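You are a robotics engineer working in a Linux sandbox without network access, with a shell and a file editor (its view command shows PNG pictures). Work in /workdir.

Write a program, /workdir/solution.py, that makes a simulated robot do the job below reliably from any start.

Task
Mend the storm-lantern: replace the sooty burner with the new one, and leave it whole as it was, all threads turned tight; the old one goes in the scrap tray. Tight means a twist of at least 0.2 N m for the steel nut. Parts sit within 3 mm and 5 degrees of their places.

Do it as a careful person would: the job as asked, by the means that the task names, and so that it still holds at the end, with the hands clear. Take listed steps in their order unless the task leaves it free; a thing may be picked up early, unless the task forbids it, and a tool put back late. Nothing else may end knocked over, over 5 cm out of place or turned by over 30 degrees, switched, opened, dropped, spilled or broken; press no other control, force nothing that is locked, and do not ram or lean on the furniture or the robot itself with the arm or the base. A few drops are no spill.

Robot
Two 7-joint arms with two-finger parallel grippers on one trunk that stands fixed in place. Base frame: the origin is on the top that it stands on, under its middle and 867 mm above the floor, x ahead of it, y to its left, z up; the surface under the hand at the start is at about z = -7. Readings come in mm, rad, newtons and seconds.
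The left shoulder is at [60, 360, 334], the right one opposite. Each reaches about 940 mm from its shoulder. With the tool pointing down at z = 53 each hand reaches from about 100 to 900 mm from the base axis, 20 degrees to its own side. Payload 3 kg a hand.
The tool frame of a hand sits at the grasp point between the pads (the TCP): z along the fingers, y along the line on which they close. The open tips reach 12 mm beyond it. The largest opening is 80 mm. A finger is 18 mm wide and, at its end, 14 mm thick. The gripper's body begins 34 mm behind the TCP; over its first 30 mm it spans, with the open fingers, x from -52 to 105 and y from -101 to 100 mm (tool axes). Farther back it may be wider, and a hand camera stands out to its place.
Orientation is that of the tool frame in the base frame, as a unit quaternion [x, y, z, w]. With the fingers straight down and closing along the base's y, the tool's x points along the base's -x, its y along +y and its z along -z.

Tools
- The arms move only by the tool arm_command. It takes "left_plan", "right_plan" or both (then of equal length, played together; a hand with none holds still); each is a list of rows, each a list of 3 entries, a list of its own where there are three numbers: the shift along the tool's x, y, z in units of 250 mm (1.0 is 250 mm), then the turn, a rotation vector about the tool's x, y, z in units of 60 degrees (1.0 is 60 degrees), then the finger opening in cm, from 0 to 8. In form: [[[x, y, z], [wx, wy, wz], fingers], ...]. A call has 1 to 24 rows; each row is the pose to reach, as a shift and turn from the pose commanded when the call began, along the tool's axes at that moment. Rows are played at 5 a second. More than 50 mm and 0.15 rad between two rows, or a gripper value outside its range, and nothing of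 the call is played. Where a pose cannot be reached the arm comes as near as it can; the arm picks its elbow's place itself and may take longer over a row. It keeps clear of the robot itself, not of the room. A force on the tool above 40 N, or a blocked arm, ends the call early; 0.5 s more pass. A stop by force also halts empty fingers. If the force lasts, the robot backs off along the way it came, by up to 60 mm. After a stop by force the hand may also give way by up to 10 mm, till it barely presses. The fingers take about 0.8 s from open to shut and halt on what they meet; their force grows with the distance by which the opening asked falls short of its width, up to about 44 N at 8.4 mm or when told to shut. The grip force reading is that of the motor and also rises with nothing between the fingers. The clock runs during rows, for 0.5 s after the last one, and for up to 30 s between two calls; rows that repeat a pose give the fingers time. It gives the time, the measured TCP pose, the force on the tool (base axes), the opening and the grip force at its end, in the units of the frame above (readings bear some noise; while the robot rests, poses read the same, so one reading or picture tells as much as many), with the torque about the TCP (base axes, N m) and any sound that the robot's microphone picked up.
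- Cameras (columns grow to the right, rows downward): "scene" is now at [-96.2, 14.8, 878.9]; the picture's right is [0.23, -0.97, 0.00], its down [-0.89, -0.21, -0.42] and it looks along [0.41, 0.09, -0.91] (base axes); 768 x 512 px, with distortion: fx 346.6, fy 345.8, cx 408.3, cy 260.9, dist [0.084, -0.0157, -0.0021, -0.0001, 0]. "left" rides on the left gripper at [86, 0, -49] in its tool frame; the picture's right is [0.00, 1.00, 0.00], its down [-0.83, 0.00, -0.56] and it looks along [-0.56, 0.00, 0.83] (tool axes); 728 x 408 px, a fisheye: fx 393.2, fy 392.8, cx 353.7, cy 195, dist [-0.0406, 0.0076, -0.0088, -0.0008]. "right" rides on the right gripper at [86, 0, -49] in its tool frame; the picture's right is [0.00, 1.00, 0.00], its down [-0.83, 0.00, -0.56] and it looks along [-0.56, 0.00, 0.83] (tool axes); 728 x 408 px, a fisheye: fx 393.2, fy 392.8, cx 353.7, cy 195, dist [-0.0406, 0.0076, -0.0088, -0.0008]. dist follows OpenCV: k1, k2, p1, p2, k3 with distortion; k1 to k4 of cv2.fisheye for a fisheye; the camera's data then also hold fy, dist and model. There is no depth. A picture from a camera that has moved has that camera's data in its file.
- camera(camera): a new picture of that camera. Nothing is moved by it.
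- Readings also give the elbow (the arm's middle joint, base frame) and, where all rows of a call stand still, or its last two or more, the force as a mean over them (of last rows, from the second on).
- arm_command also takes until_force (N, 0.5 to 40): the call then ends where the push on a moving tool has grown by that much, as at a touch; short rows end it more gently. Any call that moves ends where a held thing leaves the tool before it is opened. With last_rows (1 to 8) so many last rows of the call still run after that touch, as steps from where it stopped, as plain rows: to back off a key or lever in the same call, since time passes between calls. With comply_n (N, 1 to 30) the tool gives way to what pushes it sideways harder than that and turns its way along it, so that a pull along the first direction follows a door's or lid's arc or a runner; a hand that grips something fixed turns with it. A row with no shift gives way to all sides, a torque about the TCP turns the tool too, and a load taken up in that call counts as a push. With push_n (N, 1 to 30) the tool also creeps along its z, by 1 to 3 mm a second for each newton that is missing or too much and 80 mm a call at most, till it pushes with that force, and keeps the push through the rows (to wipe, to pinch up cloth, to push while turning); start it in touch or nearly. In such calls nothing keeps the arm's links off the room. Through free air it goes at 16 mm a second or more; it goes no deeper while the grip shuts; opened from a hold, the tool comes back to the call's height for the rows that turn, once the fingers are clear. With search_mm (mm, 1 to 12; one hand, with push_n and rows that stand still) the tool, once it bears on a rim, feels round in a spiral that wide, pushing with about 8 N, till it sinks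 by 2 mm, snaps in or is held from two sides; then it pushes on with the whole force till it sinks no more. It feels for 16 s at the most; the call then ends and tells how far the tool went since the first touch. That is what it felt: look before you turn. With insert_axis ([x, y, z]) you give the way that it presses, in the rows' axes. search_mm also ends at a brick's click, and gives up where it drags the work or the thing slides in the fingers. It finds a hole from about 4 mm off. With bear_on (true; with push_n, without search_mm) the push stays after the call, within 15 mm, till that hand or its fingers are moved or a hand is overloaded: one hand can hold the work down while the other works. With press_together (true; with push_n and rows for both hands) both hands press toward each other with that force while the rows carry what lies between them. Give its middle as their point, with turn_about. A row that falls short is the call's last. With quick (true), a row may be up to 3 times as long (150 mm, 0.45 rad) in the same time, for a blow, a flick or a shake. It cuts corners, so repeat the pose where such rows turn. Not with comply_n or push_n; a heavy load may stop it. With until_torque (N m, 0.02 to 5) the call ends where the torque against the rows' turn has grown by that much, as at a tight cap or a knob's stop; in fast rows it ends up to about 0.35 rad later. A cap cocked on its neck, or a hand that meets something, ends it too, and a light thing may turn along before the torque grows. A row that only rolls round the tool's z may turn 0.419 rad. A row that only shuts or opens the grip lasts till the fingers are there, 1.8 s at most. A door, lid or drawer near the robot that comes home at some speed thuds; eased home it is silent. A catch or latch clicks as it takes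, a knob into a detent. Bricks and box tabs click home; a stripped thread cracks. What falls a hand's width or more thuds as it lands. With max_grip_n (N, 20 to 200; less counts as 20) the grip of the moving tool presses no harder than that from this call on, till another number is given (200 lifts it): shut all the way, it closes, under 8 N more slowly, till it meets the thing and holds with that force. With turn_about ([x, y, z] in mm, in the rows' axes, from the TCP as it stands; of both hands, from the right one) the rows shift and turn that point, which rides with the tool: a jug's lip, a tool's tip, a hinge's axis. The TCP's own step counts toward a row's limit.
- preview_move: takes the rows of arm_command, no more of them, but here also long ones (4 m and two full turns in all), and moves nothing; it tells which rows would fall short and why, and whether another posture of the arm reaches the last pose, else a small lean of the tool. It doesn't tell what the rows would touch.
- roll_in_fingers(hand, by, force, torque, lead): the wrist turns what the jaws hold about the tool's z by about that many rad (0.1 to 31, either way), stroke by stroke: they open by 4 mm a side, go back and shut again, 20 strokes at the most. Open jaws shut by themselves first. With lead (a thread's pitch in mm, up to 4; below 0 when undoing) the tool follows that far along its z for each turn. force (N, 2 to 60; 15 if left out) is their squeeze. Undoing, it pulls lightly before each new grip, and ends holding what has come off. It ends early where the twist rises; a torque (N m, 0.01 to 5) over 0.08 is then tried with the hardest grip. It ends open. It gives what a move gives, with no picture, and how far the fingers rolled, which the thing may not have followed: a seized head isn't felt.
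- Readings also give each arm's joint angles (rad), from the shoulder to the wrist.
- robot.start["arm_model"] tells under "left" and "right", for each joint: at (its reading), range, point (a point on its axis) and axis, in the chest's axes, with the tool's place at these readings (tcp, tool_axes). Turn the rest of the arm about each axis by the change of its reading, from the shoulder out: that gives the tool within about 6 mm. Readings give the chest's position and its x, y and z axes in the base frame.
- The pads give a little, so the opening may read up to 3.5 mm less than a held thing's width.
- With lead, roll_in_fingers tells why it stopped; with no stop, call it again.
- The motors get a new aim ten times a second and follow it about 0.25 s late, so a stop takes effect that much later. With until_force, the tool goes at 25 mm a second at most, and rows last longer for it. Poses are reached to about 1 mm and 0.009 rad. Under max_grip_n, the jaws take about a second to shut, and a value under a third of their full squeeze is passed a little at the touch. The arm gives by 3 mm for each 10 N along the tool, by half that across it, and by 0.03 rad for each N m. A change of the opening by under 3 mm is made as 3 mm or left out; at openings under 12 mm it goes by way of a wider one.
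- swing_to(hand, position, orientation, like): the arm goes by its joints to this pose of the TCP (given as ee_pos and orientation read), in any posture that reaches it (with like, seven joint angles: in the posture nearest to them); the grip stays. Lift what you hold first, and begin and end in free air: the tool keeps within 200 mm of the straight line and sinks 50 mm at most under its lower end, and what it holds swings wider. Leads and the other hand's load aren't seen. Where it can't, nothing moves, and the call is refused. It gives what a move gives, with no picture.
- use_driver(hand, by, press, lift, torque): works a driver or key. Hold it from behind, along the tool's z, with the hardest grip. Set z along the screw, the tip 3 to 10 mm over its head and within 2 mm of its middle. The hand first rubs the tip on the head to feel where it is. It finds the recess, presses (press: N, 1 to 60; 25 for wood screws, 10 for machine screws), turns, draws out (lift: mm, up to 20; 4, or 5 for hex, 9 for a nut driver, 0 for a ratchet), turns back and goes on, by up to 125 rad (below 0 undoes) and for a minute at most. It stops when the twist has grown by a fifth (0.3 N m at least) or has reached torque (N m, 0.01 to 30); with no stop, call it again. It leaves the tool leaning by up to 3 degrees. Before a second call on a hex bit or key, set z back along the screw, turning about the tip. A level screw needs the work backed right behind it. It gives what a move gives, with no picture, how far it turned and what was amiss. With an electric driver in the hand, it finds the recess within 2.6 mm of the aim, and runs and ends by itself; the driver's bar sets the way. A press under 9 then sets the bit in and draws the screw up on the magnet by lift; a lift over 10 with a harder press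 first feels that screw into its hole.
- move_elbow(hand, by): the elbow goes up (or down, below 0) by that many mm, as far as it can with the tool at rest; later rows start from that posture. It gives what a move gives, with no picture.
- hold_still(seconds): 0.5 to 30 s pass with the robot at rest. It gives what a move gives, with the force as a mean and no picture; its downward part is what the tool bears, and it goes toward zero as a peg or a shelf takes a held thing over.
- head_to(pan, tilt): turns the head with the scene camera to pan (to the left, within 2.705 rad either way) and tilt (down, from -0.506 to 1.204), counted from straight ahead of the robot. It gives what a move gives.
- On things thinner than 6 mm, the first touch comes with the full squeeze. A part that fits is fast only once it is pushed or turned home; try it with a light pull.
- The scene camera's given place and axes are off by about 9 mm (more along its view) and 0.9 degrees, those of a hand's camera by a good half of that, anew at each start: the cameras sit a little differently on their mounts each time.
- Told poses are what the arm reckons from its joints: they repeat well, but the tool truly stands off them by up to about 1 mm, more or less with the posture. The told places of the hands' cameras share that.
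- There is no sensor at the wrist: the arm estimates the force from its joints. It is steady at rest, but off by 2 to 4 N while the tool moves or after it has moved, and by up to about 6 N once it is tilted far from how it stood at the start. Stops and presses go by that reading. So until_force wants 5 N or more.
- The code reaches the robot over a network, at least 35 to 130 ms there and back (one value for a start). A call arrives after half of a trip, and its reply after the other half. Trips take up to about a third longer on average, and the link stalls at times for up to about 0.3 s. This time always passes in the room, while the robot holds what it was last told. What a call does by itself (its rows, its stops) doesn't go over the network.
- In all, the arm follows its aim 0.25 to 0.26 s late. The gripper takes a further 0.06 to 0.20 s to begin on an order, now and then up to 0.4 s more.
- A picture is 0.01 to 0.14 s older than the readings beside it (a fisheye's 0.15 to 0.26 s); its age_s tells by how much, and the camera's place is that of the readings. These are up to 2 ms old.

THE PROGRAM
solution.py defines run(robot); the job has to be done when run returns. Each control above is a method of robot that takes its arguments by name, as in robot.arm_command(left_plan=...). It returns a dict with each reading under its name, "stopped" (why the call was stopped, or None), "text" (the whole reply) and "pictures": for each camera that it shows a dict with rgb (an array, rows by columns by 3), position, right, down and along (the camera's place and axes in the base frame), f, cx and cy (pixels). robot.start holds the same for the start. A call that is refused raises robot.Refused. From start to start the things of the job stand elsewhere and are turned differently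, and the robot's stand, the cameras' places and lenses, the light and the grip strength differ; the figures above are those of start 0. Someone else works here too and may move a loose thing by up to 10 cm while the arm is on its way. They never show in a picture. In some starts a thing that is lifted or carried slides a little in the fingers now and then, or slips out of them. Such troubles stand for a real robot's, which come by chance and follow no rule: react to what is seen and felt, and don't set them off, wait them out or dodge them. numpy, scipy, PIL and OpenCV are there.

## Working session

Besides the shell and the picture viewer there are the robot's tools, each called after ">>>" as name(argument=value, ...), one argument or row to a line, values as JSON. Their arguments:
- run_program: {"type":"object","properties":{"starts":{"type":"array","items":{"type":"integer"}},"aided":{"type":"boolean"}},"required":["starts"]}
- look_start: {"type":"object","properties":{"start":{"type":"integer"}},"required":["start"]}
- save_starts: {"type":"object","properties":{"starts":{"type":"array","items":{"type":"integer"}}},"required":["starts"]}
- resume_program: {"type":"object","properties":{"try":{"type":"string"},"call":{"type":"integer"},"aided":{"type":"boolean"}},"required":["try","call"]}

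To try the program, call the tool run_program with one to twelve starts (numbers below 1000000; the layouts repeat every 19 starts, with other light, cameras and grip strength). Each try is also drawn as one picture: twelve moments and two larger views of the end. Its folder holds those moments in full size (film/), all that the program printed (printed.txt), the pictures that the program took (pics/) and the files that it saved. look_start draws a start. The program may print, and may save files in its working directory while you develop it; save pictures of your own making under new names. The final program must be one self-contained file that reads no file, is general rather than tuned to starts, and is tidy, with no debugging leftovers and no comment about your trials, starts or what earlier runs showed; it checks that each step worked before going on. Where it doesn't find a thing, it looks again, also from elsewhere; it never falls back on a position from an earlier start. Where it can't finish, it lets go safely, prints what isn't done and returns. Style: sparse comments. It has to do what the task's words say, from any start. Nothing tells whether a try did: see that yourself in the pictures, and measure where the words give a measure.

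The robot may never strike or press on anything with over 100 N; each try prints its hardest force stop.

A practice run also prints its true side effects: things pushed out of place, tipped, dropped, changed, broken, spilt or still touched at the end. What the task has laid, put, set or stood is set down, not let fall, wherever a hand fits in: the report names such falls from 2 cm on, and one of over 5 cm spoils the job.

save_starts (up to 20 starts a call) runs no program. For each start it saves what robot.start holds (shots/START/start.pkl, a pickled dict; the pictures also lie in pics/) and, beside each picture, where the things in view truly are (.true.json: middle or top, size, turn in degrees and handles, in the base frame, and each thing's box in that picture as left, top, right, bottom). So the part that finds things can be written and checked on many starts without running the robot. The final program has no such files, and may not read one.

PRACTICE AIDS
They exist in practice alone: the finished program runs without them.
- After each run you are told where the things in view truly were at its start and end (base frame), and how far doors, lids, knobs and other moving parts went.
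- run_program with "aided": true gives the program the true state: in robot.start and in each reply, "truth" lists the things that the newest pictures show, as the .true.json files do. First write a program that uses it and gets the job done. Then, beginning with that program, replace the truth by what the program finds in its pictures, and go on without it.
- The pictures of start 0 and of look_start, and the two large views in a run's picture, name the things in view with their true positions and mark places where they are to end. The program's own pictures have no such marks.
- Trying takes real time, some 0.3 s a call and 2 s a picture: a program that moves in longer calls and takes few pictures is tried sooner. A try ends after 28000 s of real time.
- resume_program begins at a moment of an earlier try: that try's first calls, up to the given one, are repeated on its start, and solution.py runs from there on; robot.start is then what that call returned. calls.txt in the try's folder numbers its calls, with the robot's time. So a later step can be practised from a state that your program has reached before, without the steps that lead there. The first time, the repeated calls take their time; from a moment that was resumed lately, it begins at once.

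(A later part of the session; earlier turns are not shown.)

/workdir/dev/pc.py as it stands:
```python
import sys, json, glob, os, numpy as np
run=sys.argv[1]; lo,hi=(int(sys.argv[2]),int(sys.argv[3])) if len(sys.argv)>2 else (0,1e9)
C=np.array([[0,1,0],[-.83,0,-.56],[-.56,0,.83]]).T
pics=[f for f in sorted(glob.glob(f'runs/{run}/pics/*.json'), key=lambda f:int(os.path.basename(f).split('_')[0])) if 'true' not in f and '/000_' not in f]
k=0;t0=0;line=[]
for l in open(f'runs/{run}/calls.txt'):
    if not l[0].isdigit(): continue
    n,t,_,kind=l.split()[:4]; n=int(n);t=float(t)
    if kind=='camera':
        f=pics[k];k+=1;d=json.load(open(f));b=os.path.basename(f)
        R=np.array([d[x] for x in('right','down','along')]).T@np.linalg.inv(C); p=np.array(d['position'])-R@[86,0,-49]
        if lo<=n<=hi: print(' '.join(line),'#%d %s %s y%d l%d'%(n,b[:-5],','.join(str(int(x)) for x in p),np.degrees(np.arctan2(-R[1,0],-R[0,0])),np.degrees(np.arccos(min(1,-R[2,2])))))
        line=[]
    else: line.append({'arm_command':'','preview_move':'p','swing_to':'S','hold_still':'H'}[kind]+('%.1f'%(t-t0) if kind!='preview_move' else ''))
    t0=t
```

>>> run_program(
  starts=[120,121,122,123,124,125,126,127,128,129,130,131],
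)

```text
start 120: the program ran to its end; ended at 1206 s after 739 calls; force stops 0; side effects: none; picture: runs/043_start120/film.png
truly, at the start (base frame, mm): red lantern tank middle [292.0, -80.0, 97.0], turned -91.0 degrees; new burner middle [214.0, 108.0, 28.0], turned 67.0 degrees; glass chimney middle [292.0, -80.0, 109.0], turned -91.0 degrees; red lantern hood middle [292.0, -80.0, 177.0], turned -91.0 degrees; steel nut middle [293.0, -25.0, 177.0], turned -91.0 degrees; steel nut middle [291.0, -135.0, 177.0], turned -91.0 degrees; sooty burner middle [292.0, -80.0, 67.0], turned -91.0 degrees; scrap top [363.0, -280.0, 9.0], turned -80.0 degrees; nut cracker lever middle [655.0, 83.0, 202.0], turned to -75.0 degrees (shut -75.0, open 4.0); soda bottle middle [581.0, -144.0, 96.0], turned -80.0 degrees; filter tap middle [652.0, -476.0, 183.0], turned to 0.0 degrees (shut 0.0, open 90.0); pecan middle [573.0, -18.0, 6.0], turned 0.0 degrees; pecan middle [583.0, -72.0, 6.0], turned 0.0 degrees; pecan middle [617.0, -10.0, 6.0], turned 0.0 degrees; soda maker head middle [765.0, -232.0, 322.0], turned to 80.0 degrees (shut 0.0, open 80.0); filter top middle [790.0, -451.0, 346.0], turned -80.0 degrees
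truly, at the end (base frame, mm): red lantern tank middle [294.0, -82.0, 97.0], turned -92.0 degrees; new burner middle [294.0, -82.0, 67.0], turned 179.0 degrees; glass chimney middle [294.0, -82.0, 109.0], turned -84.0 degrees; red lantern hood middle [294.0, -82.0, 177.0], turned -93.0 degrees; steel nut middle [296.0, -27.0, 177.0], turned -52.0 degrees; steel nut middle [291.0, -137.0, 177.0], turned -24.0 degrees; sooty burner middle [363.0, -282.0, 32.0], turned -34.0 degrees; scrap top [364.0, -280.0, 9.0], turned -80.0 degrees; wind-up lamp switch middle [636.0, -662.0, 129.0], turned to -11.0 degrees (shut -11.0, open 11.0); water jug middle [483.0, -598.0, 71.0], turned 70.0 degrees; coffee bean jar middle [371.0, 641.0, 46.0], turned -80.0 degrees
truly, parts that move: nut cracker lever turns from -75 (shut) to 4 (open) degrees: -75 at the start, -75 to -75 on the way, -75 at the end; filter tap turns from 0 (shut) to 90 (open) degrees: 0 at the start, 0 to 0 on the way, 0 at the end; soda maker head turns from 0 (shut) to 80 (open) degrees: 80 at the start, 80 to 80 on the way, 80 at the end; wind-up lamp switch turns from -11 (shut) to 11 (open) degrees: -11 at the start, -11 to -11 on the way, -11 at the end; pressing cup slides from 0 (shut) to 82 (open) mm: 82 at the start, 82 to 82 on the way, 82 at the end
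A nut took a twist of 0.39 N m
A nut took a twist of 0.42 N m
The lantern is mended

start 121: the program ran to its end; ended at 1277 s after 778 calls; force stops 0; side effects: none; picture: runs/043_start121/film.png
truly, at the start (base frame, mm): red lantern tank middle [225.0, -183.0, 96.0], turned -69.0 degrees; new burner middle [169.0, -20.0, 26.0], turned -67.0 degrees; glass chimney middle [225.0, -183.0, 107.0], turned -69.0 degrees; red lantern hood middle [225.0, -183.0, 176.0], turned -69.0 degrees; steel nut middle [205.0, -132.0, 176.0], turned -69.0 degrees; steel nut middle [245.0, -235.0, 176.0], turned -69.0 degrees; sooty burner middle [225.0, -183.0, 65.0], turned -69.0 degrees; scrap top [275.0, -343.0, 7.0], turned -83.0 degrees; nut cracker lever middle [639.0, 10.0, 200.0], turned to -75.0 degrees (shut -75.0, open 4.0); soda bottle middle [552.0, -213.0, 94.0], turned -83.0 degrees; filter tap middle [604.0, -549.0, 181.0], turned to 0.0 degrees (shut 0.0, open 90.0); soda maker head middle [731.0, -311.0, 320.0], turned to 80.0 degrees (shut 0.0, open 80.0); pecan middle [552.0, -87.0, 5.0], turned -3.0 degrees; filter top middle [743.0, -532.0, 344.0], turned -83.0 degrees; pecan middle [559.0, -141.0, 5.0], turned -3.0 degrees; water jug middle [429.0, -661.0, 69.0], turned 67.0 degrees
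truly, at the end (base frame, mm): red lantern tank middle [229.0, -185.0, 96.0], turned -73.0 degrees; new burner middle [230.0, -185.0, 65.0], turned -117.0 degrees; glass chimney middle [229.0, -187.0, 107.0], turned -76.0 degrees; red lantern hood middle [229.0, -186.0, 176.0], turned -73.0 degrees; steel nut middle [213.0, -132.0, 176.0], turned -21.0 degrees; steel nut middle [245.0, -238.0, 176.0], turned -54.0 degrees; sooty burner middle [276.0, -345.0, 30.0], turned -67.0 degrees; scrap top [275.0, -344.0, 7.0], turned -83.0 degrees; wind-up lamp switch middle [577.0, -734.0, 127.0], turned to -11.0 degrees (shut -11.0, open 11.0); water jug middle [429.0, -661.0, 69.0], turned 67.0 degrees; filter tap middle [604.0, -549.0, 181.0], turned to 0.0 degrees (shut 0.0, open 90.0); wind-up lamp middle [581.0, -763.0, 59.0], turned -83.0 degrees
truly, parts that move: nut cracker lever turns from -75 (shut) to 4 (open) degrees: -75 at the start, -75 to -75 on the way, -75 at the end; filter tap turns from 0 (shut) to 90 (open) degrees: 0 at the start, 0 to 0 on the way, 0 at the end; soda maker head turns from 0 (shut) to 80 (open) degrees: 80 at the start, 80 to 80 on the way, 80 at the end; wind-up lamp switch turns from -11 (shut) to 11 (open) degrees: -11 at the start, -11 to -11 on the way, -11 at the end; pressing cup slides from 0 (shut) to 82 (open) mm: 82 at the start, 82 to 82 on the way, 82 at the end
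Trying again: the hand met something
A nut took a twist of 0.45 N m
A nut took a twist of 0.59 N m
The lantern is mended

start 122: the program ran to its end; ended at 1297 s after 769 calls; force stops 0; side effects: none; picture: runs/043_start122/film.png
truly, at the start (base frame, mm): red lantern tank middle [276.0, 39.0, 93.0], turned -91.0 degrees; new burner middle [171.0, 290.0, 24.0], turned 152.0 degrees; glass chimney middle [276.0, 39.0, 105.0], turned -91.0 degrees; red lantern hood middle [276.0, 39.0, 173.0], turned -91.0 degrees; steel nut middle [276.0, 94.0, 173.0], turned -91.0 degrees; steel nut middle [275.0, -16.0, 173.0], turned -91.0 degrees; sooty burner middle [276.0, 39.0, 62.0], turned -91.0 degrees; scrap top [331.0, -131.0, 5.0], turned -83.0 degrees; soda maker head middle [735.0, -107.0, 318.0], turned to 80.0 degrees (shut 0.0, open 80.0); nut cracker lever middle [645.0, 214.0, 198.0], turned to -75.0 degrees (shut -75.0, open 4.0); gas button middle [790.0, -101.0, 326.0], slid to -0.0 (shut 0.0, open 5.0); filter top middle [747.0, -328.0, 342.0], turned -83.0 degrees; filter tap middle [608.0, -345.0, 179.0], turned to 0.0 degrees (shut 0.0, open 90.0); pressing cup middle [628.0, 484.0, 193.0], slid to 82.0 (shut 0.0, open 82.0); filter crock middle [724.0, -330.0, 212.0], turned -83.0 degrees; tumbler middle [584.0, 348.0, 34.0], turned -83.0 degrees
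truly, at the end (base frame, mm): red lantern tank middle [274.0, 36.0, 93.0], turned -92.0 degrees; new burner middle [274.0, 35.0, 62.0], turned -157.0 degrees; glass chimney middle [274.0, 36.0, 105.0], turned 107.0 degrees; red lantern hood middle [275.0, 36.0, 173.0], turned -92.0 degrees; steel nut middle [276.0, 91.0, 173.0], turned -57.0 degrees; steel nut middle [272.0, -19.0, 173.0], turned -64.0 degrees; sooty burner middle [330.0, -132.0, 28.0], turned 163.0 degrees; scrap top [331.0, -131.0, 5.0], turned -83.0 degrees; coffee bean jar middle [395.0, 788.0, 42.0], turned -83.0 degrees; coffee caddy middle [277.0, 683.0, 34.0], turned -83.0 degrees
truly, parts that move: soda maker head turns from 0 (shut) to 80 (open) degrees: 80 at the start, 80 to 80 on the way, 80 at the end; nut cracker lever turns from -75 (shut) to 4 (open) degrees: -75 at the start, -75 to -75 on the way, -75 at the end; gas button slides from 0 (shut) to 5 (open) mm: -0 at the start, -0 to -0 on the way, -0 at the end; filter tap turns from 0 (shut) to 90 (open) degrees: 0 at the start, 0 to 0 on the way, 0 at the end; pressing cup slides from 0 (shut) to 82 (open) mm: 82 at the start, 82 to 82 on the way, 82 at the end; wind-up lamp switch turns from -11 (shut) to 11 (open) degrees: -11 at the start, -11 to -11 on the way, -11 at the end; lamp crank turns from 0 (shut) to 360 (open) degrees: -0 at the start, -0 to -0 on the way, -0 at the end
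A nut took a twist of 0.43 N m
A nut took a twist of 0.52 N m
The lantern is mended

start 123: the program ran to its end; ended at 1254 s after 753 calls; force stops 0; side effects: none; picture: runs/043_start123/film.png
truly, at the start (base frame, mm): red lantern tank middle [219.0, -134.0, 96.0], turned -65.0 degrees; new burner middle [150.0, 46.0, 27.0], turned -78.0 degrees; glass chimney middle [219.0, -134.0, 108.0], turned -65.0 degrees; red lantern hood middle [219.0, -134.0, 176.0], turned -65.0 degrees; steel nut middle [196.0, -85.0, 176.0], turned -65.0 degrees; steel nut middle [243.0, -184.0, 176.0], turned -65.0 degrees; sooty burner middle [219.0, -134.0, 65.0], turned -65.0 degrees; scrap top [312.0, -290.0, 8.0], turned -148.0 degrees; nut cracker lever middle [638.0, -39.0, 201.0], turned to -75.0 degrees (shut -75.0, open 4.0); pressing cup middle [589.0, 226.0, 196.0], slid to 82.0 (shut 0.0, open 82.0); soda bottle middle [579.0, -271.0, 95.0], turned -76.0 degrees; nut cracker middle [586.0, -52.0, 32.0], turned -76.0 degrees; tumbler middle [562.0, 86.0, 37.0], turned -76.0 degrees; pecan middle [563.0, -146.0, 5.0], turned 4.0 degrees; pecan middle [607.0, -135.0, 5.0], turned 4.0 degrees; soda maker head middle [768.0, -347.0, 321.0], turned to 80.0 degrees (shut 0.0, open 80.0)
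truly, at the end (base frame, mm): red lantern tank middle [219.0, -136.0, 96.0], turned -66.0 degrees; new burner middle [219.0, -136.0, 65.0], turned -56.0 degrees; glass chimney middle [219.0, -137.0, 108.0], turned -46.0 degrees; red lantern hood middle [220.0, -136.0, 176.0], turned -66.0 degrees; steel nut middle [197.0, -86.0, 176.0], turned 8.0 degrees; steel nut middle [242.0, -186.0, 176.0], turned 6.0 degrees; sooty burner middle [311.0, -291.0, 31.0], turned 7.0 degrees; scrap top [311.0, -290.0, 8.0], turned -148.0 degrees; water jug middle [510.0, -731.0, 70.0], turned 74.0 degrees; filter tap middle [671.0, -598.0, 182.0], turned to 0.0 degrees (shut 0.0, open 90.0); wind-up lamp switch middle [667.0, -785.0, 127.0], turned to -11.0 degrees (shut -11.0, open 11.0)
truly, parts that move: nut cracker lever turns from -75 (shut) to 4 (open) degrees: -75 at the start, -75 to -75 on the way, -75 at the end; pressing cup slides from 0 (shut) to 82 (open) mm: 82 at the start, 82 to 82 on the way, 82 at the end; soda maker head turns from 0 (shut) to 80 (open) degrees: 80 at the start, 80 to 80 on the way, 80 at the end; filter tap turns from 0 (shut) to 90 (open) degrees: 0 at the start, 0 to 0 on the way, 0 at the end; wind-up lamp switch turns from -11 (shut) to 11 (open) degrees: -11 at the start, -11 to -11 on the way, -11 at the end
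Trying again: the hood left the fingers
A nut took a twist of 0.46 N m
A nut took a twist of 0.46 N m
The lantern is mended

start 124: the program ran to its end; ended at 951 s after 521 calls; force stops 0; side effects: none; picture: runs/043_start124/film.png
truly, at the start (base frame, mm): red lantern tank middle [238.0, -118.0, 98.0], turned -83.0 degrees; new burner middle [189.0, 36.0, 29.0], turned 93.0 degrees; glass chimney middle [238.0, -118.0, 110.0], turned -83.0 degrees; red lantern hood middle [238.0, -118.0, 178.0], turned -83.0 degrees; steel nut middle [232.0, -63.0, 178.0], turned -83.0 degrees; steel nut middle [244.0, -173.0, 178.0], turned -83.0 degrees; sooty burner middle [238.0, -118.0, 67.0], turned -83.0 degrees; scrap top [282.0, -346.0, 10.0], turned -87.0 degrees; nut cracker lever middle [639.0, -45.0, 203.0], turned to -75.0 degrees (shut -75.0, open 4.0); pressing cup middle [632.0, 226.0, 198.0], slid to 82.0 (shut 0.0, open 82.0); filter tap middle [584.0, -602.0, 184.0], turned to 0.0 degrees (shut 0.0, open 90.0); soda maker head middle [719.0, -369.0, 323.0], turned to 80.0 degrees (shut 0.0, open 80.0); filter top middle [723.0, -589.0, 347.0], turned -85.0 degrees; gas button middle [774.0, -364.0, 331.0], slid to -0.0 (shut 0.0, open 5.0); nut cracker middle [586.0, -49.0, 34.0], turned -85.0 degrees; soda bottle middle [544.0, -264.0, 97.0], turned -85.0 degrees
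truly, at the end (base frame, mm): red lantern tank middle [239.0, -120.0, 98.0], turned -82.0 degrees; new burner middle [180.0, 21.0, 29.0], turned -141.0 degrees; glass chimney middle [280.0, -241.0, 61.0], turned -168.0 degrees; red lantern hood middle [360.0, 40.0, 18.0], turned -30.0 degrees; steel nut middle [360.0, -341.0, 4.0], turned -92.0 degrees; steel nut middle [200.0, 80.0, 13.0], turned 62.0 degrees; sooty burner middle [283.0, -347.0, 33.0], turned -11.0 degrees; burner stand middle [261.0, 99.0, 13.0], turned -87.0 degrees; lantern work board middle [235.0, -103.0, 1.0], turned -87.0 degrees; orange half middle [374.0, 264.0, 27.0], turned -85.0 degrees; orange half middle [443.0, 232.0, 27.0], turned -85.0 degrees; round serving board middle [418.0, 267.0, 3.0], turned -85.0 degrees; orange half middle [436.0, 307.0, 27.0], turned -85.0 degrees; coffee caddy middle [287.0, 437.0, 39.0], turned -85.0 degrees; scrap tray middle [282.0, -346.0, 17.0], turned -87.0 degrees; tumbler middle [584.0, 91.0, 39.0], turned -85.0 degrees
truly, parts that move: nut cracker lever turns from -75 (shut) to 4 (open) degrees: -75 at the start, -75 to -75 on the way, -75 at the end; pressing cup slides from 0 (shut) to 82 (open) mm: 82 at the start, 82 to 82 on the way, 82 at the end; filter tap turns from 0 (shut) to 90 (open) degrees: 0 at the start, 0 to 0 on the way, 0 at the end; soda maker head turns from 0 (shut) to 80 (open) degrees: 80 at the start, 80 to 80 on the way, 80 at the end; gas button slides from 0 (shut) to 5 (open) mm: -0 at the start, -0 to -0 on the way, -0 at the end; wind-up lamp switch turns from -11 (shut) to 11 (open) degrees: -11 at the start, -11 to -11 on the way, -11 at the end
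Trying again: the new burner left the fingers
Trying again: no hand can get at the new burner
Trying again: no hand can get at the new burner
Trying again: no hand can get at the new burner
Trying again: no hand can get at the new burner
Trying again: a pose was out of reach
Trying again: a pose was out of reach
Trying again: a pose was out of reach
Trying again: a pose was out of reach
Trying again: a pose was out of reach
Trying again: a pose was out of reach
Trying again: a pose was out of reach
Trying again: a pose was out of reach
Trying again: a pose was out of reach
Trying again: a pose was out of reach
Trying again: a pose was out of reach
Trying again: a pose was out of reach
Trying again: a pose was out of reach
Trying again: a pose was out of reach
Trying again: a pose was out of reach
Trying again: a pose was out of reach
Trying again: a pose was out of reach
Trying again: a pose was out of reach
Trying again: a pose was out of reach
Trying again: a pose was out of reach
Stopped: it went wrong too often
Not done: fit the new burner; fit the chimney; fit the hood; put a nut on and run it down; put a nut on and run it down; tighten a nut; tighten a nut; make sure that the new burner sits in its socket; make sure that the new burner sits in its socket; put the sooty burner back in the tray if it had to make way

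start 125: the program ran to its end; ended at 1228 s after 721 calls; force stops 0; side effects: none; picture: runs/043_start125/film.png
truly, at the start (base frame, mm): red lantern tank middle [260.0, 55.0, 97.0], turned -79.0 degrees; new burner middle [367.0, 315.0, 11.0], turned -12.0 degrees; glass chimney middle [260.0, 55.0, 108.0], turned -79.0 degrees; red lantern hood middle [260.0, 55.0, 177.0], turned -79.0 degrees; steel nut middle [250.0, 109.0, 177.0], turned -79.0 degrees; steel nut middle [271.0, 1.0, 177.0], turned -79.0 degrees; sooty burner middle [260.0, 55.0, 66.0], turned -79.0 degrees; scrap top [309.0, -89.0, 8.0], turned -84.0 degrees; nut cracker lever middle [642.0, 239.0, 202.0], turned to -75.0 degrees (shut -75.0, open 4.0); soda maker head middle [738.0, -80.0, 321.0], turned to 80.0 degrees (shut 0.0, open 80.0); filter top middle [753.0, -300.0, 345.0], turned -82.0 degrees; gas button middle [792.0, -73.0, 330.0], slid to -0.0 (shut 0.0, open 5.0); pressing cup middle [621.0, 509.0, 197.0], slid to 82.0 (shut 0.0, open 82.0); filter tap middle [615.0, -320.0, 182.0], turned to 0.0 degrees (shut 0.0, open 90.0); filter crock middle [731.0, -304.0, 215.0], turned -82.0 degrees; soda bottle middle [558.0, 16.0, 95.0], turned -82.0 degrees
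truly, at the end (base frame, mm): red lantern tank middle [261.0, 54.0, 97.0], turned -81.0 degrees; new burner middle [261.0, 55.0, 66.0], turned 71.0 degrees; glass chimney middle [262.0, 54.0, 108.0], turned 167.0 degrees; red lantern hood middle [262.0, 54.0, 177.0], turned -82.0 degrees; steel nut middle [253.0, 109.0, 177.0], turned -11.0 degrees; steel nut middle [270.0, 0.0, 177.0], turned -19.0 degrees; sooty burner middle [310.0, -90.0, 31.0], turned -7.0 degrees; scrap top [310.0, -89.0, 8.0], turned -84.0 degrees; coffee bean jar middle [382.0, 809.0, 45.0], turned -82.0 degrees; pressing cup middle [621.0, 509.0, 197.0], slid to 82.0 (shut 0.0, open 82.0); coffee caddy middle [266.0, 702.0, 38.0], turned -82.0 degrees
truly, parts that move: nut cracker lever turns from -75 (shut) to 4 (open) degrees: -75 at the start, -75 to -75 on the way, -75 at the end; soda maker head turns from 0 (shut) to 80 (open) degrees: 80 at the start, 80 to 80 on the way, 80 at the end; gas button slides from 0 (shut) to 5 (open) mm: -0 at the start, -0 to -0 on the way, -0 at the end; pressing cup slides from 0 (shut) to 82 (open) mm: 82 at the start, 82 to 82 on the way, 82 at the end; filter tap turns from 0 (shut) to 90 (open) degrees: 0 at the start, 0 to 0 on the way, 0 at the end; wind-up lamp switch turns from -11 (shut) to 11 (open) degrees: -11 at the start, -11 to -11 on the way, -11 at the end; lamp crank turns from 0 (shut) to 360 (open) degrees: -0 at the start, -0 to -0 on the way, -0 at the end
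A nut took a twist of 0.31 N m
A nut took a twist of 0.53 N m
The lantern is mended

start 126: the program ran to its end; ended at 1326 s after 768 calls; force stops 0; side effects: none; picture: runs/043_start126/film.png
truly, at the start (base frame, mm): red lantern tank middle [237.0, -95.0, 98.0], turned -56.0 degrees; new burner middle [188.0, 38.0, 29.0], turned 54.0 degrees; glass chimney middle [237.0, -95.0, 110.0], turned -56.0 degrees; red lantern hood middle [237.0, -95.0, 178.0], turned -56.0 degrees; steel nut middle [206.0, -49.0, 178.0], turned -56.0 degrees; steel nut middle [267.0, -141.0, 178.0], turned -56.0 degrees; sooty burner middle [237.0, -95.0, 68.0], turned -56.0 degrees; scrap top [289.0, -254.0, 10.0], turned 78.0 degrees; nut cracker lever middle [680.0, -25.0, 203.0], turned to -75.0 degrees (shut -75.0, open 4.0); pressing cup middle [646.0, 243.0, 198.0], slid to 82.0 (shut 0.0, open 82.0); tumbler middle [611.0, 105.0, 39.0], turned -80.0 degrees; filter tap middle [677.0, -585.0, 184.0], turned to 0.0 degrees (shut 0.0, open 90.0); nut cracker middle [627.0, -35.0, 34.0], turned -80.0 degrees; soda maker head middle [790.0, -340.0, 323.0], turned to 80.0 degrees (shut 0.0, open 80.0); filter top middle [815.0, -559.0, 347.0], turned -80.0 degrees; pecan middle [598.0, -127.0, 7.0], turned 0.0 degrees
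truly, at the end (base frame, mm): red lantern tank middle [235.0, -96.0, 98.0], turned -58.0 degrees; new burner middle [236.0, -97.0, 68.0], turned -148.0 degrees; glass chimney middle [236.0, -96.0, 110.0], turned -38.0 degrees; red lantern hood middle [235.0, -96.0, 178.0], turned -58.0 degrees; steel nut middle [206.0, -50.0, 178.0], turned -57.0 degrees; steel nut middle [265.0, -143.0, 178.0], turned -99.0 degrees; sooty burner middle [289.0, -254.0, 33.0], turned -6.0 degrees; scrap top [288.0, -254.0, 10.0], turned 78.0 degrees; water jug middle [509.0, -707.0, 72.0], turned 70.0 degrees; wind-up lamp switch middle [662.0, -771.0, 130.0], turned to -11.0 degrees (shut -11.0, open 11.0); filter tap middle [677.0, -585.0, 184.0], turned to 0.0 degrees (shut 0.0, open 90.0)
truly, parts that move: nut cracker lever turns from -75 (shut) to 4 (open) degrees: -75 at the start, -75 to -75 on the way, -75 at the end; pressing cup slides from 0 (shut) to 82 (open) mm: 82 at the start, 82 to 82 on the way, 82 at the end; filter tap turns from 0 (shut) to 90 (open) degrees: 0 at the start, 0 to 0 on the way, 0 at the end; soda maker head turns from 0 (shut) to 80 (open) degrees: 80 at the start, 80 to 80 on the way, 80 at the end; gas button slides from 0 (shut) to 5 (open) mm: -0 at the start, -0 to -0 on the way, -0 at the end; wind-up lamp switch turns from -11 (shut) to 11 (open) degrees: -11 at the start, -11 to -11 on the way, -11 at the end
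A nut took a twist of 0.35 N m
A nut took a twist of 0.43 N m
The lantern is mended

start 127: the program ran to its end; ended at 1274 s after 750 calls; force stops 1, the hardest at 40 N; side effects: none; picture: runs/043_start127/film.png
truly, at the start (base frame, mm): red lantern tank middle [226.0, -2.0, 97.0], turned -88.0 degrees; new burner middle [170.0, 165.0, 27.0], turned 41.0 degrees; glass chimney middle [226.0, -2.0, 108.0], turned -88.0 degrees; red lantern hood middle [226.0, -2.0, 177.0], turned -88.0 degrees; steel nut middle [224.0, 53.0, 177.0], turned -88.0 degrees; steel nut middle [228.0, -57.0, 177.0], turned -88.0 degrees; sooty burner middle [226.0, -2.0, 66.0], turned -88.0 degrees; scrap top [270.0, -246.0, 8.0], turned -88.0 degrees; soda maker head middle [704.0, -265.0, 321.0], turned to 80.0 degrees (shut 0.0, open 80.0); filter top middle [692.0, -485.0, 345.0], turned -89.0 degrees; gas button middle [759.0, -264.0, 329.0], slid to -0.0 (shut 0.0, open 5.0); filter tap middle [552.0, -487.0, 182.0], turned to 0.0 degrees (shut 0.0, open 90.0); nut cracker lever middle [648.0, 65.0, 201.0], turned to -75.0 degrees (shut -75.0, open 4.0); filter crock middle [670.0, -485.0, 215.0], turned -89.0 degrees; pressing cup middle [661.0, 335.0, 197.0], slid to 82.0 (shut 0.0, open 82.0); soda maker middle [696.0, -265.0, 160.0], turned -89.0 degrees
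truly, at the end (base frame, mm): red lantern tank middle [224.0, -6.0, 97.0], turned -85.0 degrees; new burner middle [225.0, -6.0, 66.0], turned 43.0 degrees; glass chimney middle [224.0, -6.0, 108.0], turned 67.0 degrees; red lantern hood middle [225.0, -6.0, 177.0], turned -85.0 degrees; steel nut middle [220.0, 49.0, 177.0], turned -20.0 degrees; steel nut middle [229.0, -60.0, 177.0], turned 109.0 degrees; sooty burner middle [270.0, -246.0, 31.0], turned -52.0 degrees; scrap top [270.0, -245.0, 8.0], turned -88.0 degrees; wind-up lamp switch middle [506.0, -668.0, 128.0], turned to -11.0 degrees (shut -11.0, open 11.0); wind-up lamp middle [505.0, -698.0, 60.0], turned -89.0 degrees; filter tap middle [552.0, -487.0, 182.0], turned to 0.0 degrees (shut 0.0, open 90.0); lamp crank middle [507.0, -804.0, 44.0], turned to -0.0 degrees (shut 0.0, open 360.0); water jug middle [366.0, -579.0, 70.0], turned 61.0 degrees; coffee bean jar middle [461.0, 662.0, 45.0], turned -89.0 degrees; filter top middle [692.0, -485.0, 345.0], turned -89.0 degrees
truly, parts that move: soda maker head turns from 0 (shut) to 80 (open) degrees: 80 at the start, 80 to 80 on the way, 80 at the end; gas button slides from 0 (shut) to 5 (open) mm: -0 at the start, -0 to -0 on the way, -0 at the end; filter tap turns from 0 (shut) to 90 (open) degrees: 0 at the start, 0 to 0 on the way, 0 at the end; nut cracker lever turns from -75 (shut) to 4 (open) degrees: -75 at the start, -75 to -75 on the way, -75 at the end; pressing cup slides from 0 (shut) to 82 (open) mm: 82 at the start, 82 to 82 on the way, 82 at the end; wind-up lamp switch turns from -11 (shut) to 11 (open) degrees: -11 at the start, -11 to -11 on the way, -11 at the end; lamp crank turns from 0 (shut) to 360 (open) degrees: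 -0 at the start, -0 to -0 on the way, -0 at the end
Trying again: stopped in row 16 (right hand): the force on the tool passed its limit at 40 N (the readings are from after the stop); the commanded pose is now the measured one
A nut took a twist of 0.54 N m
A nut took a twist of 0.31 N m
The lantern is mended

start 128: the program ran to its end; ended at 1305 s after 753 calls; force stops 1, the hardest at 40 N; side effects: none; picture: runs/043_start128/film.png
truly, at the start (base frame, mm): red lantern tank middle [243.0, -84.0, 95.0], turned -82.0 degrees; new burner middle [266.0, 148.0, 25.0], turned -173.0 degrees; glass chimney middle [243.0, -84.0, 106.0], turned -82.0 degrees; red lantern hood middle [243.0, -84.0, 175.0], turned -82.0 degrees; steel nut middle [235.0, -30.0, 175.0], turned -82.0 degrees; steel nut middle [250.0, -139.0, 175.0], turned -82.0 degrees; sooty burner middle [243.0, -84.0, 64.0], turned -82.0 degrees; scrap top [256.0, -256.0, 6.0], turned -91.0 degrees; nut cracker lever middle [651.0, -53.0, 200.0], turned to -75.0 degrees (shut -75.0, open 4.0); soda maker head middle [731.0, -377.0, 319.0], turned to 80.0 degrees (shut 0.0, open 80.0); pressing cup middle [643.0, 217.0, 195.0], slid to 82.0 (shut 0.0, open 82.0); filter top middle [735.0, -598.0, 343.0], turned -85.0 degrees; filter tap middle [596.0, -610.0, 180.0], turned to 0.0 degrees (shut 0.0, open 90.0); gas button middle [786.0, -372.0, 328.0], slid to -0.0 (shut 0.0, open 5.0); filter crock middle [713.0, -600.0, 213.0], turned -85.0 degrees; tumbler middle [595.0, 83.0, 36.0], turned -85.0 degrees
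truly, at the end (base frame, mm): red lantern tank middle [244.0, -87.0, 95.0], turned -82.0 degrees; new burner middle [244.0, -88.0, 64.0], turned -75.0 degrees; glass chimney middle [245.0, -87.0, 106.0], turned -80.0 degrees; red lantern hood middle [244.0, -87.0, 175.0], turned -82.0 degrees; steel nut middle [237.0, -33.0, 175.0], turned -138.0 degrees; steel nut middle [252.0, -142.0, 175.0], turned 43.0 degrees; sooty burner middle [256.0, -255.0, 29.0], turned -115.0 degrees; scrap top [257.0, -256.0, 6.0], turned -91.0 degrees; wind-up lamp switch middle [562.0, -794.0, 126.0], turned to -11.0 degrees (shut -11.0, open 11.0); filter tap middle [596.0, -610.0, 180.0], turned to 0.0 degrees (shut 0.0, open 90.0); water jug middle [416.0, -716.0, 68.0], turned 65.0 degrees; filter top middle [735.0, -598.0, 343.0], turned -85.0 degrees; wind-up lamp middle [565.0, -824.0, 58.0], turned -85.0 degrees
truly, parts that move: nut cracker lever turns from -75 (shut) to 4 (open) degrees: -75 at the start, -75 to -75 on the way, -75 at the end; soda maker head turns from 0 (shut) to 80 (open) degrees: 80 at the start, 80 to 80 on the way, 80 at the end; pressing cup slides from 0 (shut) to 82 (open) mm: 82 at the start, 82 to 82 on the way, 82 at the end; filter tap turns from 0 (shut) to 90 (open) degrees: 0 at the start, 0 to 0 on the way, 0 at the end; gas button slides from 0 (shut) to 5 (open) mm: -0 at the start, -0 to -0 on the way, -0 at the end; wind-up lamp switch turns from -11 (shut) to 11 (open) degrees: -11 at the start, -11 to -11 on the way, -11 at the end
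Trying again: stopped in row 16 (left hand): the force on the tool passed its limit at 40 N (the readings are from after the stop); the commanded pose is now the measured one
Trying again: the nut is not where it was
A nut took a twist of 0.47 N m
A nut took a twist of 0.36 N m
The lantern is mended

start 129: the program ran to its end; ended at 1388 s after 829 calls; force stops 1, the hardest at 40 N; side effects: none; picture: runs/043_start129/film.png
truly, at the start (base frame, mm): red lantern tank middle [230.0, 151.0, 97.0], turned -105.0 degrees; new burner middle [366.0, 363.0, 11.0], turned 18.0 degrees; glass chimney middle [230.0, 151.0, 108.0], turned -105.0 degrees; red lantern hood middle [230.0, 151.0, 177.0], turned -105.0 degrees; steel nut middle [244.0, 205.0, 177.0], turned -105.0 degrees; steel nut middle [216.0, 98.0, 177.0], turned -105.0 degrees; sooty burner middle [230.0, 151.0, 66.0], turned -105.0 degrees; scrap top [270.0, -164.0, 8.0], turned -89.0 degrees; soda maker head middle [716.0, -193.0, 321.0], turned to 80.0 degrees (shut 0.0, open 80.0); nut cracker lever middle [680.0, 139.0, 201.0], turned to -75.0 degrees (shut -75.0, open 4.0); gas button middle [771.0, -196.0, 329.0], slid to -0.0 (shut 0.0, open 5.0); pressing cup middle [709.0, 408.0, 197.0], slid to 82.0 (shut 0.0, open 82.0); soda bottle middle [557.0, -65.0, 95.0], turned -93.0 degrees; orange half middle [459.0, 480.0, 26.0], turned -93.0 degrees; orange half middle [522.0, 439.0, 26.0], turned -93.0 degrees; orange half middle [526.0, 514.0, 26.0], turned -93.0 degrees
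truly, at the end (base frame, mm): red lantern tank middle [231.0, 153.0, 97.0], turned -107.0 degrees; new burner middle [232.0, 153.0, 66.0], turned -86.0 degrees; glass chimney middle [231.0, 154.0, 108.0], turned -115.0 degrees; red lantern hood middle [231.0, 154.0, 177.0], turned -107.0 degrees; steel nut middle [247.0, 206.0, 177.0], turned 126.0 degrees; steel nut middle [215.0, 101.0, 177.0], turned 167.0 degrees; sooty burner middle [262.0, -164.0, 29.0], turned -111.0 degrees; scrap top [266.0, -165.0, 8.0], turned -89.0 degrees; wind-up lamp switch middle [493.0, -583.0, 128.0], turned to -11.0 degrees (shut -11.0, open 11.0); lamp crank middle [486.0, -719.0, 44.0], turned to -0.0 degrees (shut 0.0, open 360.0); coffee caddy middle [396.0, 663.0, 38.0], turned -93.0 degrees; coffee bean jar middle [530.0, 747.0, 45.0], turned -93.0 degrees; wind-up lamp middle [491.0, -613.0, 60.0], turned -93.0 degrees
truly, parts that move: soda maker head turns from 0 (shut) to 80 (open) degrees: 80 at the start, 80 to 80 on the way, 80 at the end; nut cracker lever turns from -75 (shut) to 4 (open) degrees: -75 at the start, -75 to -75 on the way, -75 at the end; gas button slides from 0 (shut) to 5 (open) mm: -0 at the start, -0 to -0 on the way, -0 at the end; pressing cup slides from 0 (shut) to 82 (open) mm: 82 at the start, 82 to 82 on the way, 82 at the end; wind-up lamp switch turns from -11 (shut) to 11 (open) degrees: -11 at the start, -11 to -11 on the way, -11 at the end; filter tap turns from 0 (shut) to 90 (open) degrees: 0 at the start, 0 to 0 on the way, 0 at the end; lamp crank turns from 0 (shut) to 360 (open) degrees: -0 at the start, -0 to -0 on the way, -0 at the end
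Trying again: stopped in row 16 (right hand): the force on the tool passed its limit at 40 N (the readings are from after the stop); the commanded pose is now the measured one
A nut took a twist of 0.35 N m
A nut took a twist of 0.44 N m
The lantern is mended

start 130: the program ran to its end; ended at 1863 s after 1116 calls; force stops 0; side effects: none; picture: runs/043_start130/film.png
truly, at the start (base frame, mm): red lantern tank middle [293.0, 372.0, 95.0], turned -96.0 degrees; new burner middle [438.0, 532.0, 16.0], turned -75.0 degrees; glass chimney middle [293.0, 372.0, 106.0], turned -96.0 degrees; red lantern hood middle [293.0, 372.0, 175.0], turned -96.0 degrees; steel nut middle [299.0, 427.0, 175.0], turned -96.0 degrees; steel nut middle [287.0, 317.0, 175.0], turned -96.0 degrees; sooty burner middle [293.0, 372.0, 64.0], turned -96.0 degrees; scrap top [302.0, 125.0, 6.0], turned -96.0 degrees; soda maker head middle [699.0, -4.0, 319.0], turned to 80.0 degrees (shut 0.0, open 80.0); soda bottle middle [553.0, 139.0, 93.0], turned -99.0 degrees; nut cracker lever middle [697.0, 330.0, 200.0], turned to -75.0 degrees (shut -75.0, open 4.0); soda maker middle [691.0, -3.0, 158.0], turned -99.0 degrees; filter tap middle [513.0, -199.0, 180.0], turned to 0.0 degrees (shut 0.0, open 90.0); filter top middle [651.0, -220.0, 343.0], turned -99.0 degrees; pecan middle [579.0, 206.0, 4.0], turned -19.0 degrees; pecan middle [623.0, 199.0, 4.0], turned -19.0 degrees
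truly, at the end (base frame, mm): red lantern tank middle [297.0, 379.0, 95.0], turned -97.0 degrees; new burner middle [297.0, 379.0, 64.0], turned 74.0 degrees; glass chimney middle [297.0, 380.0, 106.0], turned -99.0 degrees; red lantern hood middle [298.0, 379.0, 175.0], turned -97.0 degrees; steel nut middle [303.0, 434.0, 175.0], turned -107.0 degrees; steel nut middle [290.0, 325.0, 175.0], turned -4.0 degrees; sooty burner middle [303.0, 124.0, 29.0], turned -42.0 degrees; scrap top [303.0, 125.0, 6.0], turned -96.0 degrees; coffee caddy middle [468.0, 880.0, 36.0], turned -99.0 degrees
truly, parts that move: soda maker head turns from 0 (shut) to 80 (open) degrees: 80 at the start, 80 to 80 on the way, 80 at the end; nut cracker lever turns from -75 (shut) to 4 (open) degrees: -75 at the start, -75 to -75 on the way, -75 at the end; filter tap turns from 0 (shut) to 90 (open) degrees: 0 at the start, 0 to 0 on the way, 0 at the end; wind-up lamp switch turns from -11 (shut) to 11 (open) degrees: -11 at the start, -11 to -11 on the way, -11 at the end; lamp crank turns from 0 (shut) to 360 (open) degrees: -0 at the start, -0 to -0 on the way, -0 at the end; kitchen scale tare button slides from 0 (shut) to 2 (open) mm: -0 at the start, -0 to -0 on the way, -0 at the end; pressing cup slides from 0 (shut) to 82 (open) mm: 82 at the start, 82 to 82 on the way, 82 at the end
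Trying again: the new burner is not where it was
Trying again: a pose was out of reach
A nut took a twist of 0.56 N m
A nut took a twist of 0.26 N m
The lantern is mended

start 131: the program ran to its end; ended at 1306 s after 772 calls; force stops 0; side effects: none; picture: runs/043_start131/film.png
truly, at the start (base frame, mm): red lantern tank middle [250.0, 7.0, 94.0], turned -67.0 degrees; new burner middle [220.0, 317.0, 24.0], turned 8.0 degrees; glass chimney middle [250.0, 7.0, 105.0], turned -67.0 degrees; red lantern hood middle [250.0, 7.0, 174.0], turned -67.0 degrees; steel nut middle [228.0, 58.0, 174.0], turned -67.0 degrees; steel nut middle [271.0, -43.0, 174.0], turned -67.0 degrees; sooty burner middle [250.0, 7.0, 63.0], turned -67.0 degrees; scrap top [323.0, -217.0, 5.0], turned -81.0 degrees; nut cracker lever middle [639.0, 138.0, 198.0], turned to -75.0 degrees (shut -75.0, open 4.0); filter tap middle [621.0, -422.0, 179.0], turned to 0.0 degrees (shut 0.0, open 90.0); soda maker head middle [740.0, -180.0, 318.0], turned to 80.0 degrees (shut 0.0, open 80.0); filter top middle [759.0, -400.0, 342.0], turned -81.0 degrees; mug middle [474.0, -350.0, 38.0], turned -61.0 degrees; filter crock middle [737.0, -404.0, 212.0], turned -81.0 degrees; gas button middle [795.0, -172.0, 326.0], slid to -0.0 (shut 0.0, open 5.0); pressing cup middle [613.0, 407.0, 194.0], slid to 82.0 (shut 0.0, open 82.0)
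truly, at the end (base frame, mm): red lantern tank middle [251.0, 8.0, 94.0], turned -68.0 degrees; new burner middle [251.0, 7.0, 63.0], turned 43.0 degrees; glass chimney middle [251.0, 8.0, 105.0], turned -144.0 degrees; red lantern hood middle [250.0, 8.0, 174.0], turned -68.0 degrees; steel nut middle [230.0, 59.0, 174.0], turned 82.0 degrees; steel nut middle [272.0, -43.0, 174.0], turned 150.0 degrees; sooty burner middle [325.0, -218.0, 28.0], turned -39.0 degrees; scrap top [324.0, -217.0, 5.0], turned -81.0 degrees; coffee bean jar middle [370.0, 703.0, 42.0], turned -81.0 degrees; wind-up lamp switch middle [600.0, -607.0, 125.0], turned to -11.0 degrees (shut -11.0, open 11.0)
truly, parts that move: nut cracker lever turns from -75 (shut) to 4 (open) degrees: -75 at the start, -75 to -75 on the way, -75 at the end; filter tap turns from 0 (shut) to 90 (open) degrees: 0 at the start, 0 to 0 on the way, 0 at the end; soda maker head turns from 0 (shut) to 80 (open) degrees: 80 at the start, 80 to 80 on the way, 80 at the end; gas button slides from 0 (shut) to 5 (open) mm: -0 at the start, -0 to -0 on the way, -0 at the end; pressing cup slides from 0 (shut) to 82 (open) mm: 82 at the start, 82 to 82 on the way, 82 at the end; wind-up lamp switch turns from -11 (shut) to 11 (open) degrees: -11 at the start, -11 to -11 on the way, -11 at the end
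A nut took a twist of 0.29 N m
A nut took a twist of 0.49 N m
The lantern is mended
```

```bash
cd /workdir; python dev/pc.py 043_start124 385 530 | cut -c1-200; tail -42 runs/043_start124/calls.txt | awk '{printf "%s:%s:%s ", $1,$2,substr($4,1,3)}'; ls runs/043_start124/pics | grep png | sort -n | tail -6
```

```text
4.1 1.4 p 2.2 2.9 1.8 1.6 6.2 2.4 p 2.0 #391 436_left 220,20,93 y-119 l10
1.4 3.8 1.3 1.4 2.4 2.0 p 1.0 S1.2 p 1.6 #403 448_left 213,8,169 y-80 l2
14.2 1.0 p 1.4 #408 454_left 226,33,166 y-80 l2
11.8 1.4 2.0 2.6 2.1 1.6 6.6 1.4 p 2.0 #419 465_left 179,20,93 y-89 l2
1.5 4.0 1.4 1.4 2.4 1.6 p 1.0 S1.2 p 1.6 #431 478_left 179,7,167 y-59 l2
11.0 2.6 p 1.6 #436 483_left 180,19,55 y-124 l3
1.1 2.0 1.6 1.6 5.3 3.0 p 1.6 #445 493_left 179,21,91 y149 l2
1.9 3.5 1.3 1.4 #450 498_left 178,21,58 y149 l2
3.1 5.4 p 1.8 #455 503_left 177,21,59 y-29 l2
1.2 1.0 1.0 1.8 1.6 1.6 5.1 3.4 p 1.6 #466 514_left 240,161,94 y-120 l38
2.0 3.7 1.4 1.4 #471 520_left 228,140,53 y-120 l38
3.7 5.0 S1.3 5.6 3.2 p 1.1 S1.7 S1.5 p 2.5 #483 532_right 240,161,60 y-119 l3
1.1 1.0 1.0 1.8 1.8 1.6 6.2 4.2 p 2.4 #494 544_right 179,20,94 y119 l49
1.9 3.7 1.3 1.4 #499 549_right 165,44,49 y119 l49
480:878.8:swi 481:878.9:pre 482:881.4:arm 483:881.5:cam 484:882.6:arm 485:883.6:arm 486:884.6:arm 487:886.4:arm 488:888.2:arm 489:889.8:arm 490:896.0:arm 491:900.2:arm 492:900.4:pre 493:902.8:arm 494:902.9:cam 495:904.8:arm 496:908.5:arm 497:909.8:arm 498:911.2:arm 499:911.3:cam 500:915.2:arm 501:918.8:arm 502:922.0:arm 503:923.5:arm 504:925.0:arm 505:926.5:arm 506:928.0:arm 507:929.5:arm 508:931.2:arm 509:932.8:arm 510:934.4:arm 511:936.0:arm 512:937.6:arm 513:939.3:arm 514:940.9:arm 515:942.6:arm 516:944.4:arm 517:946.2:arm 518:947.9:arm 519:949.6:arm 520:950.5:arm 521:951.4:arm 503_left.png
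514_left.png
520_left.png
532_right.png
544_right.png
549_right.png
```

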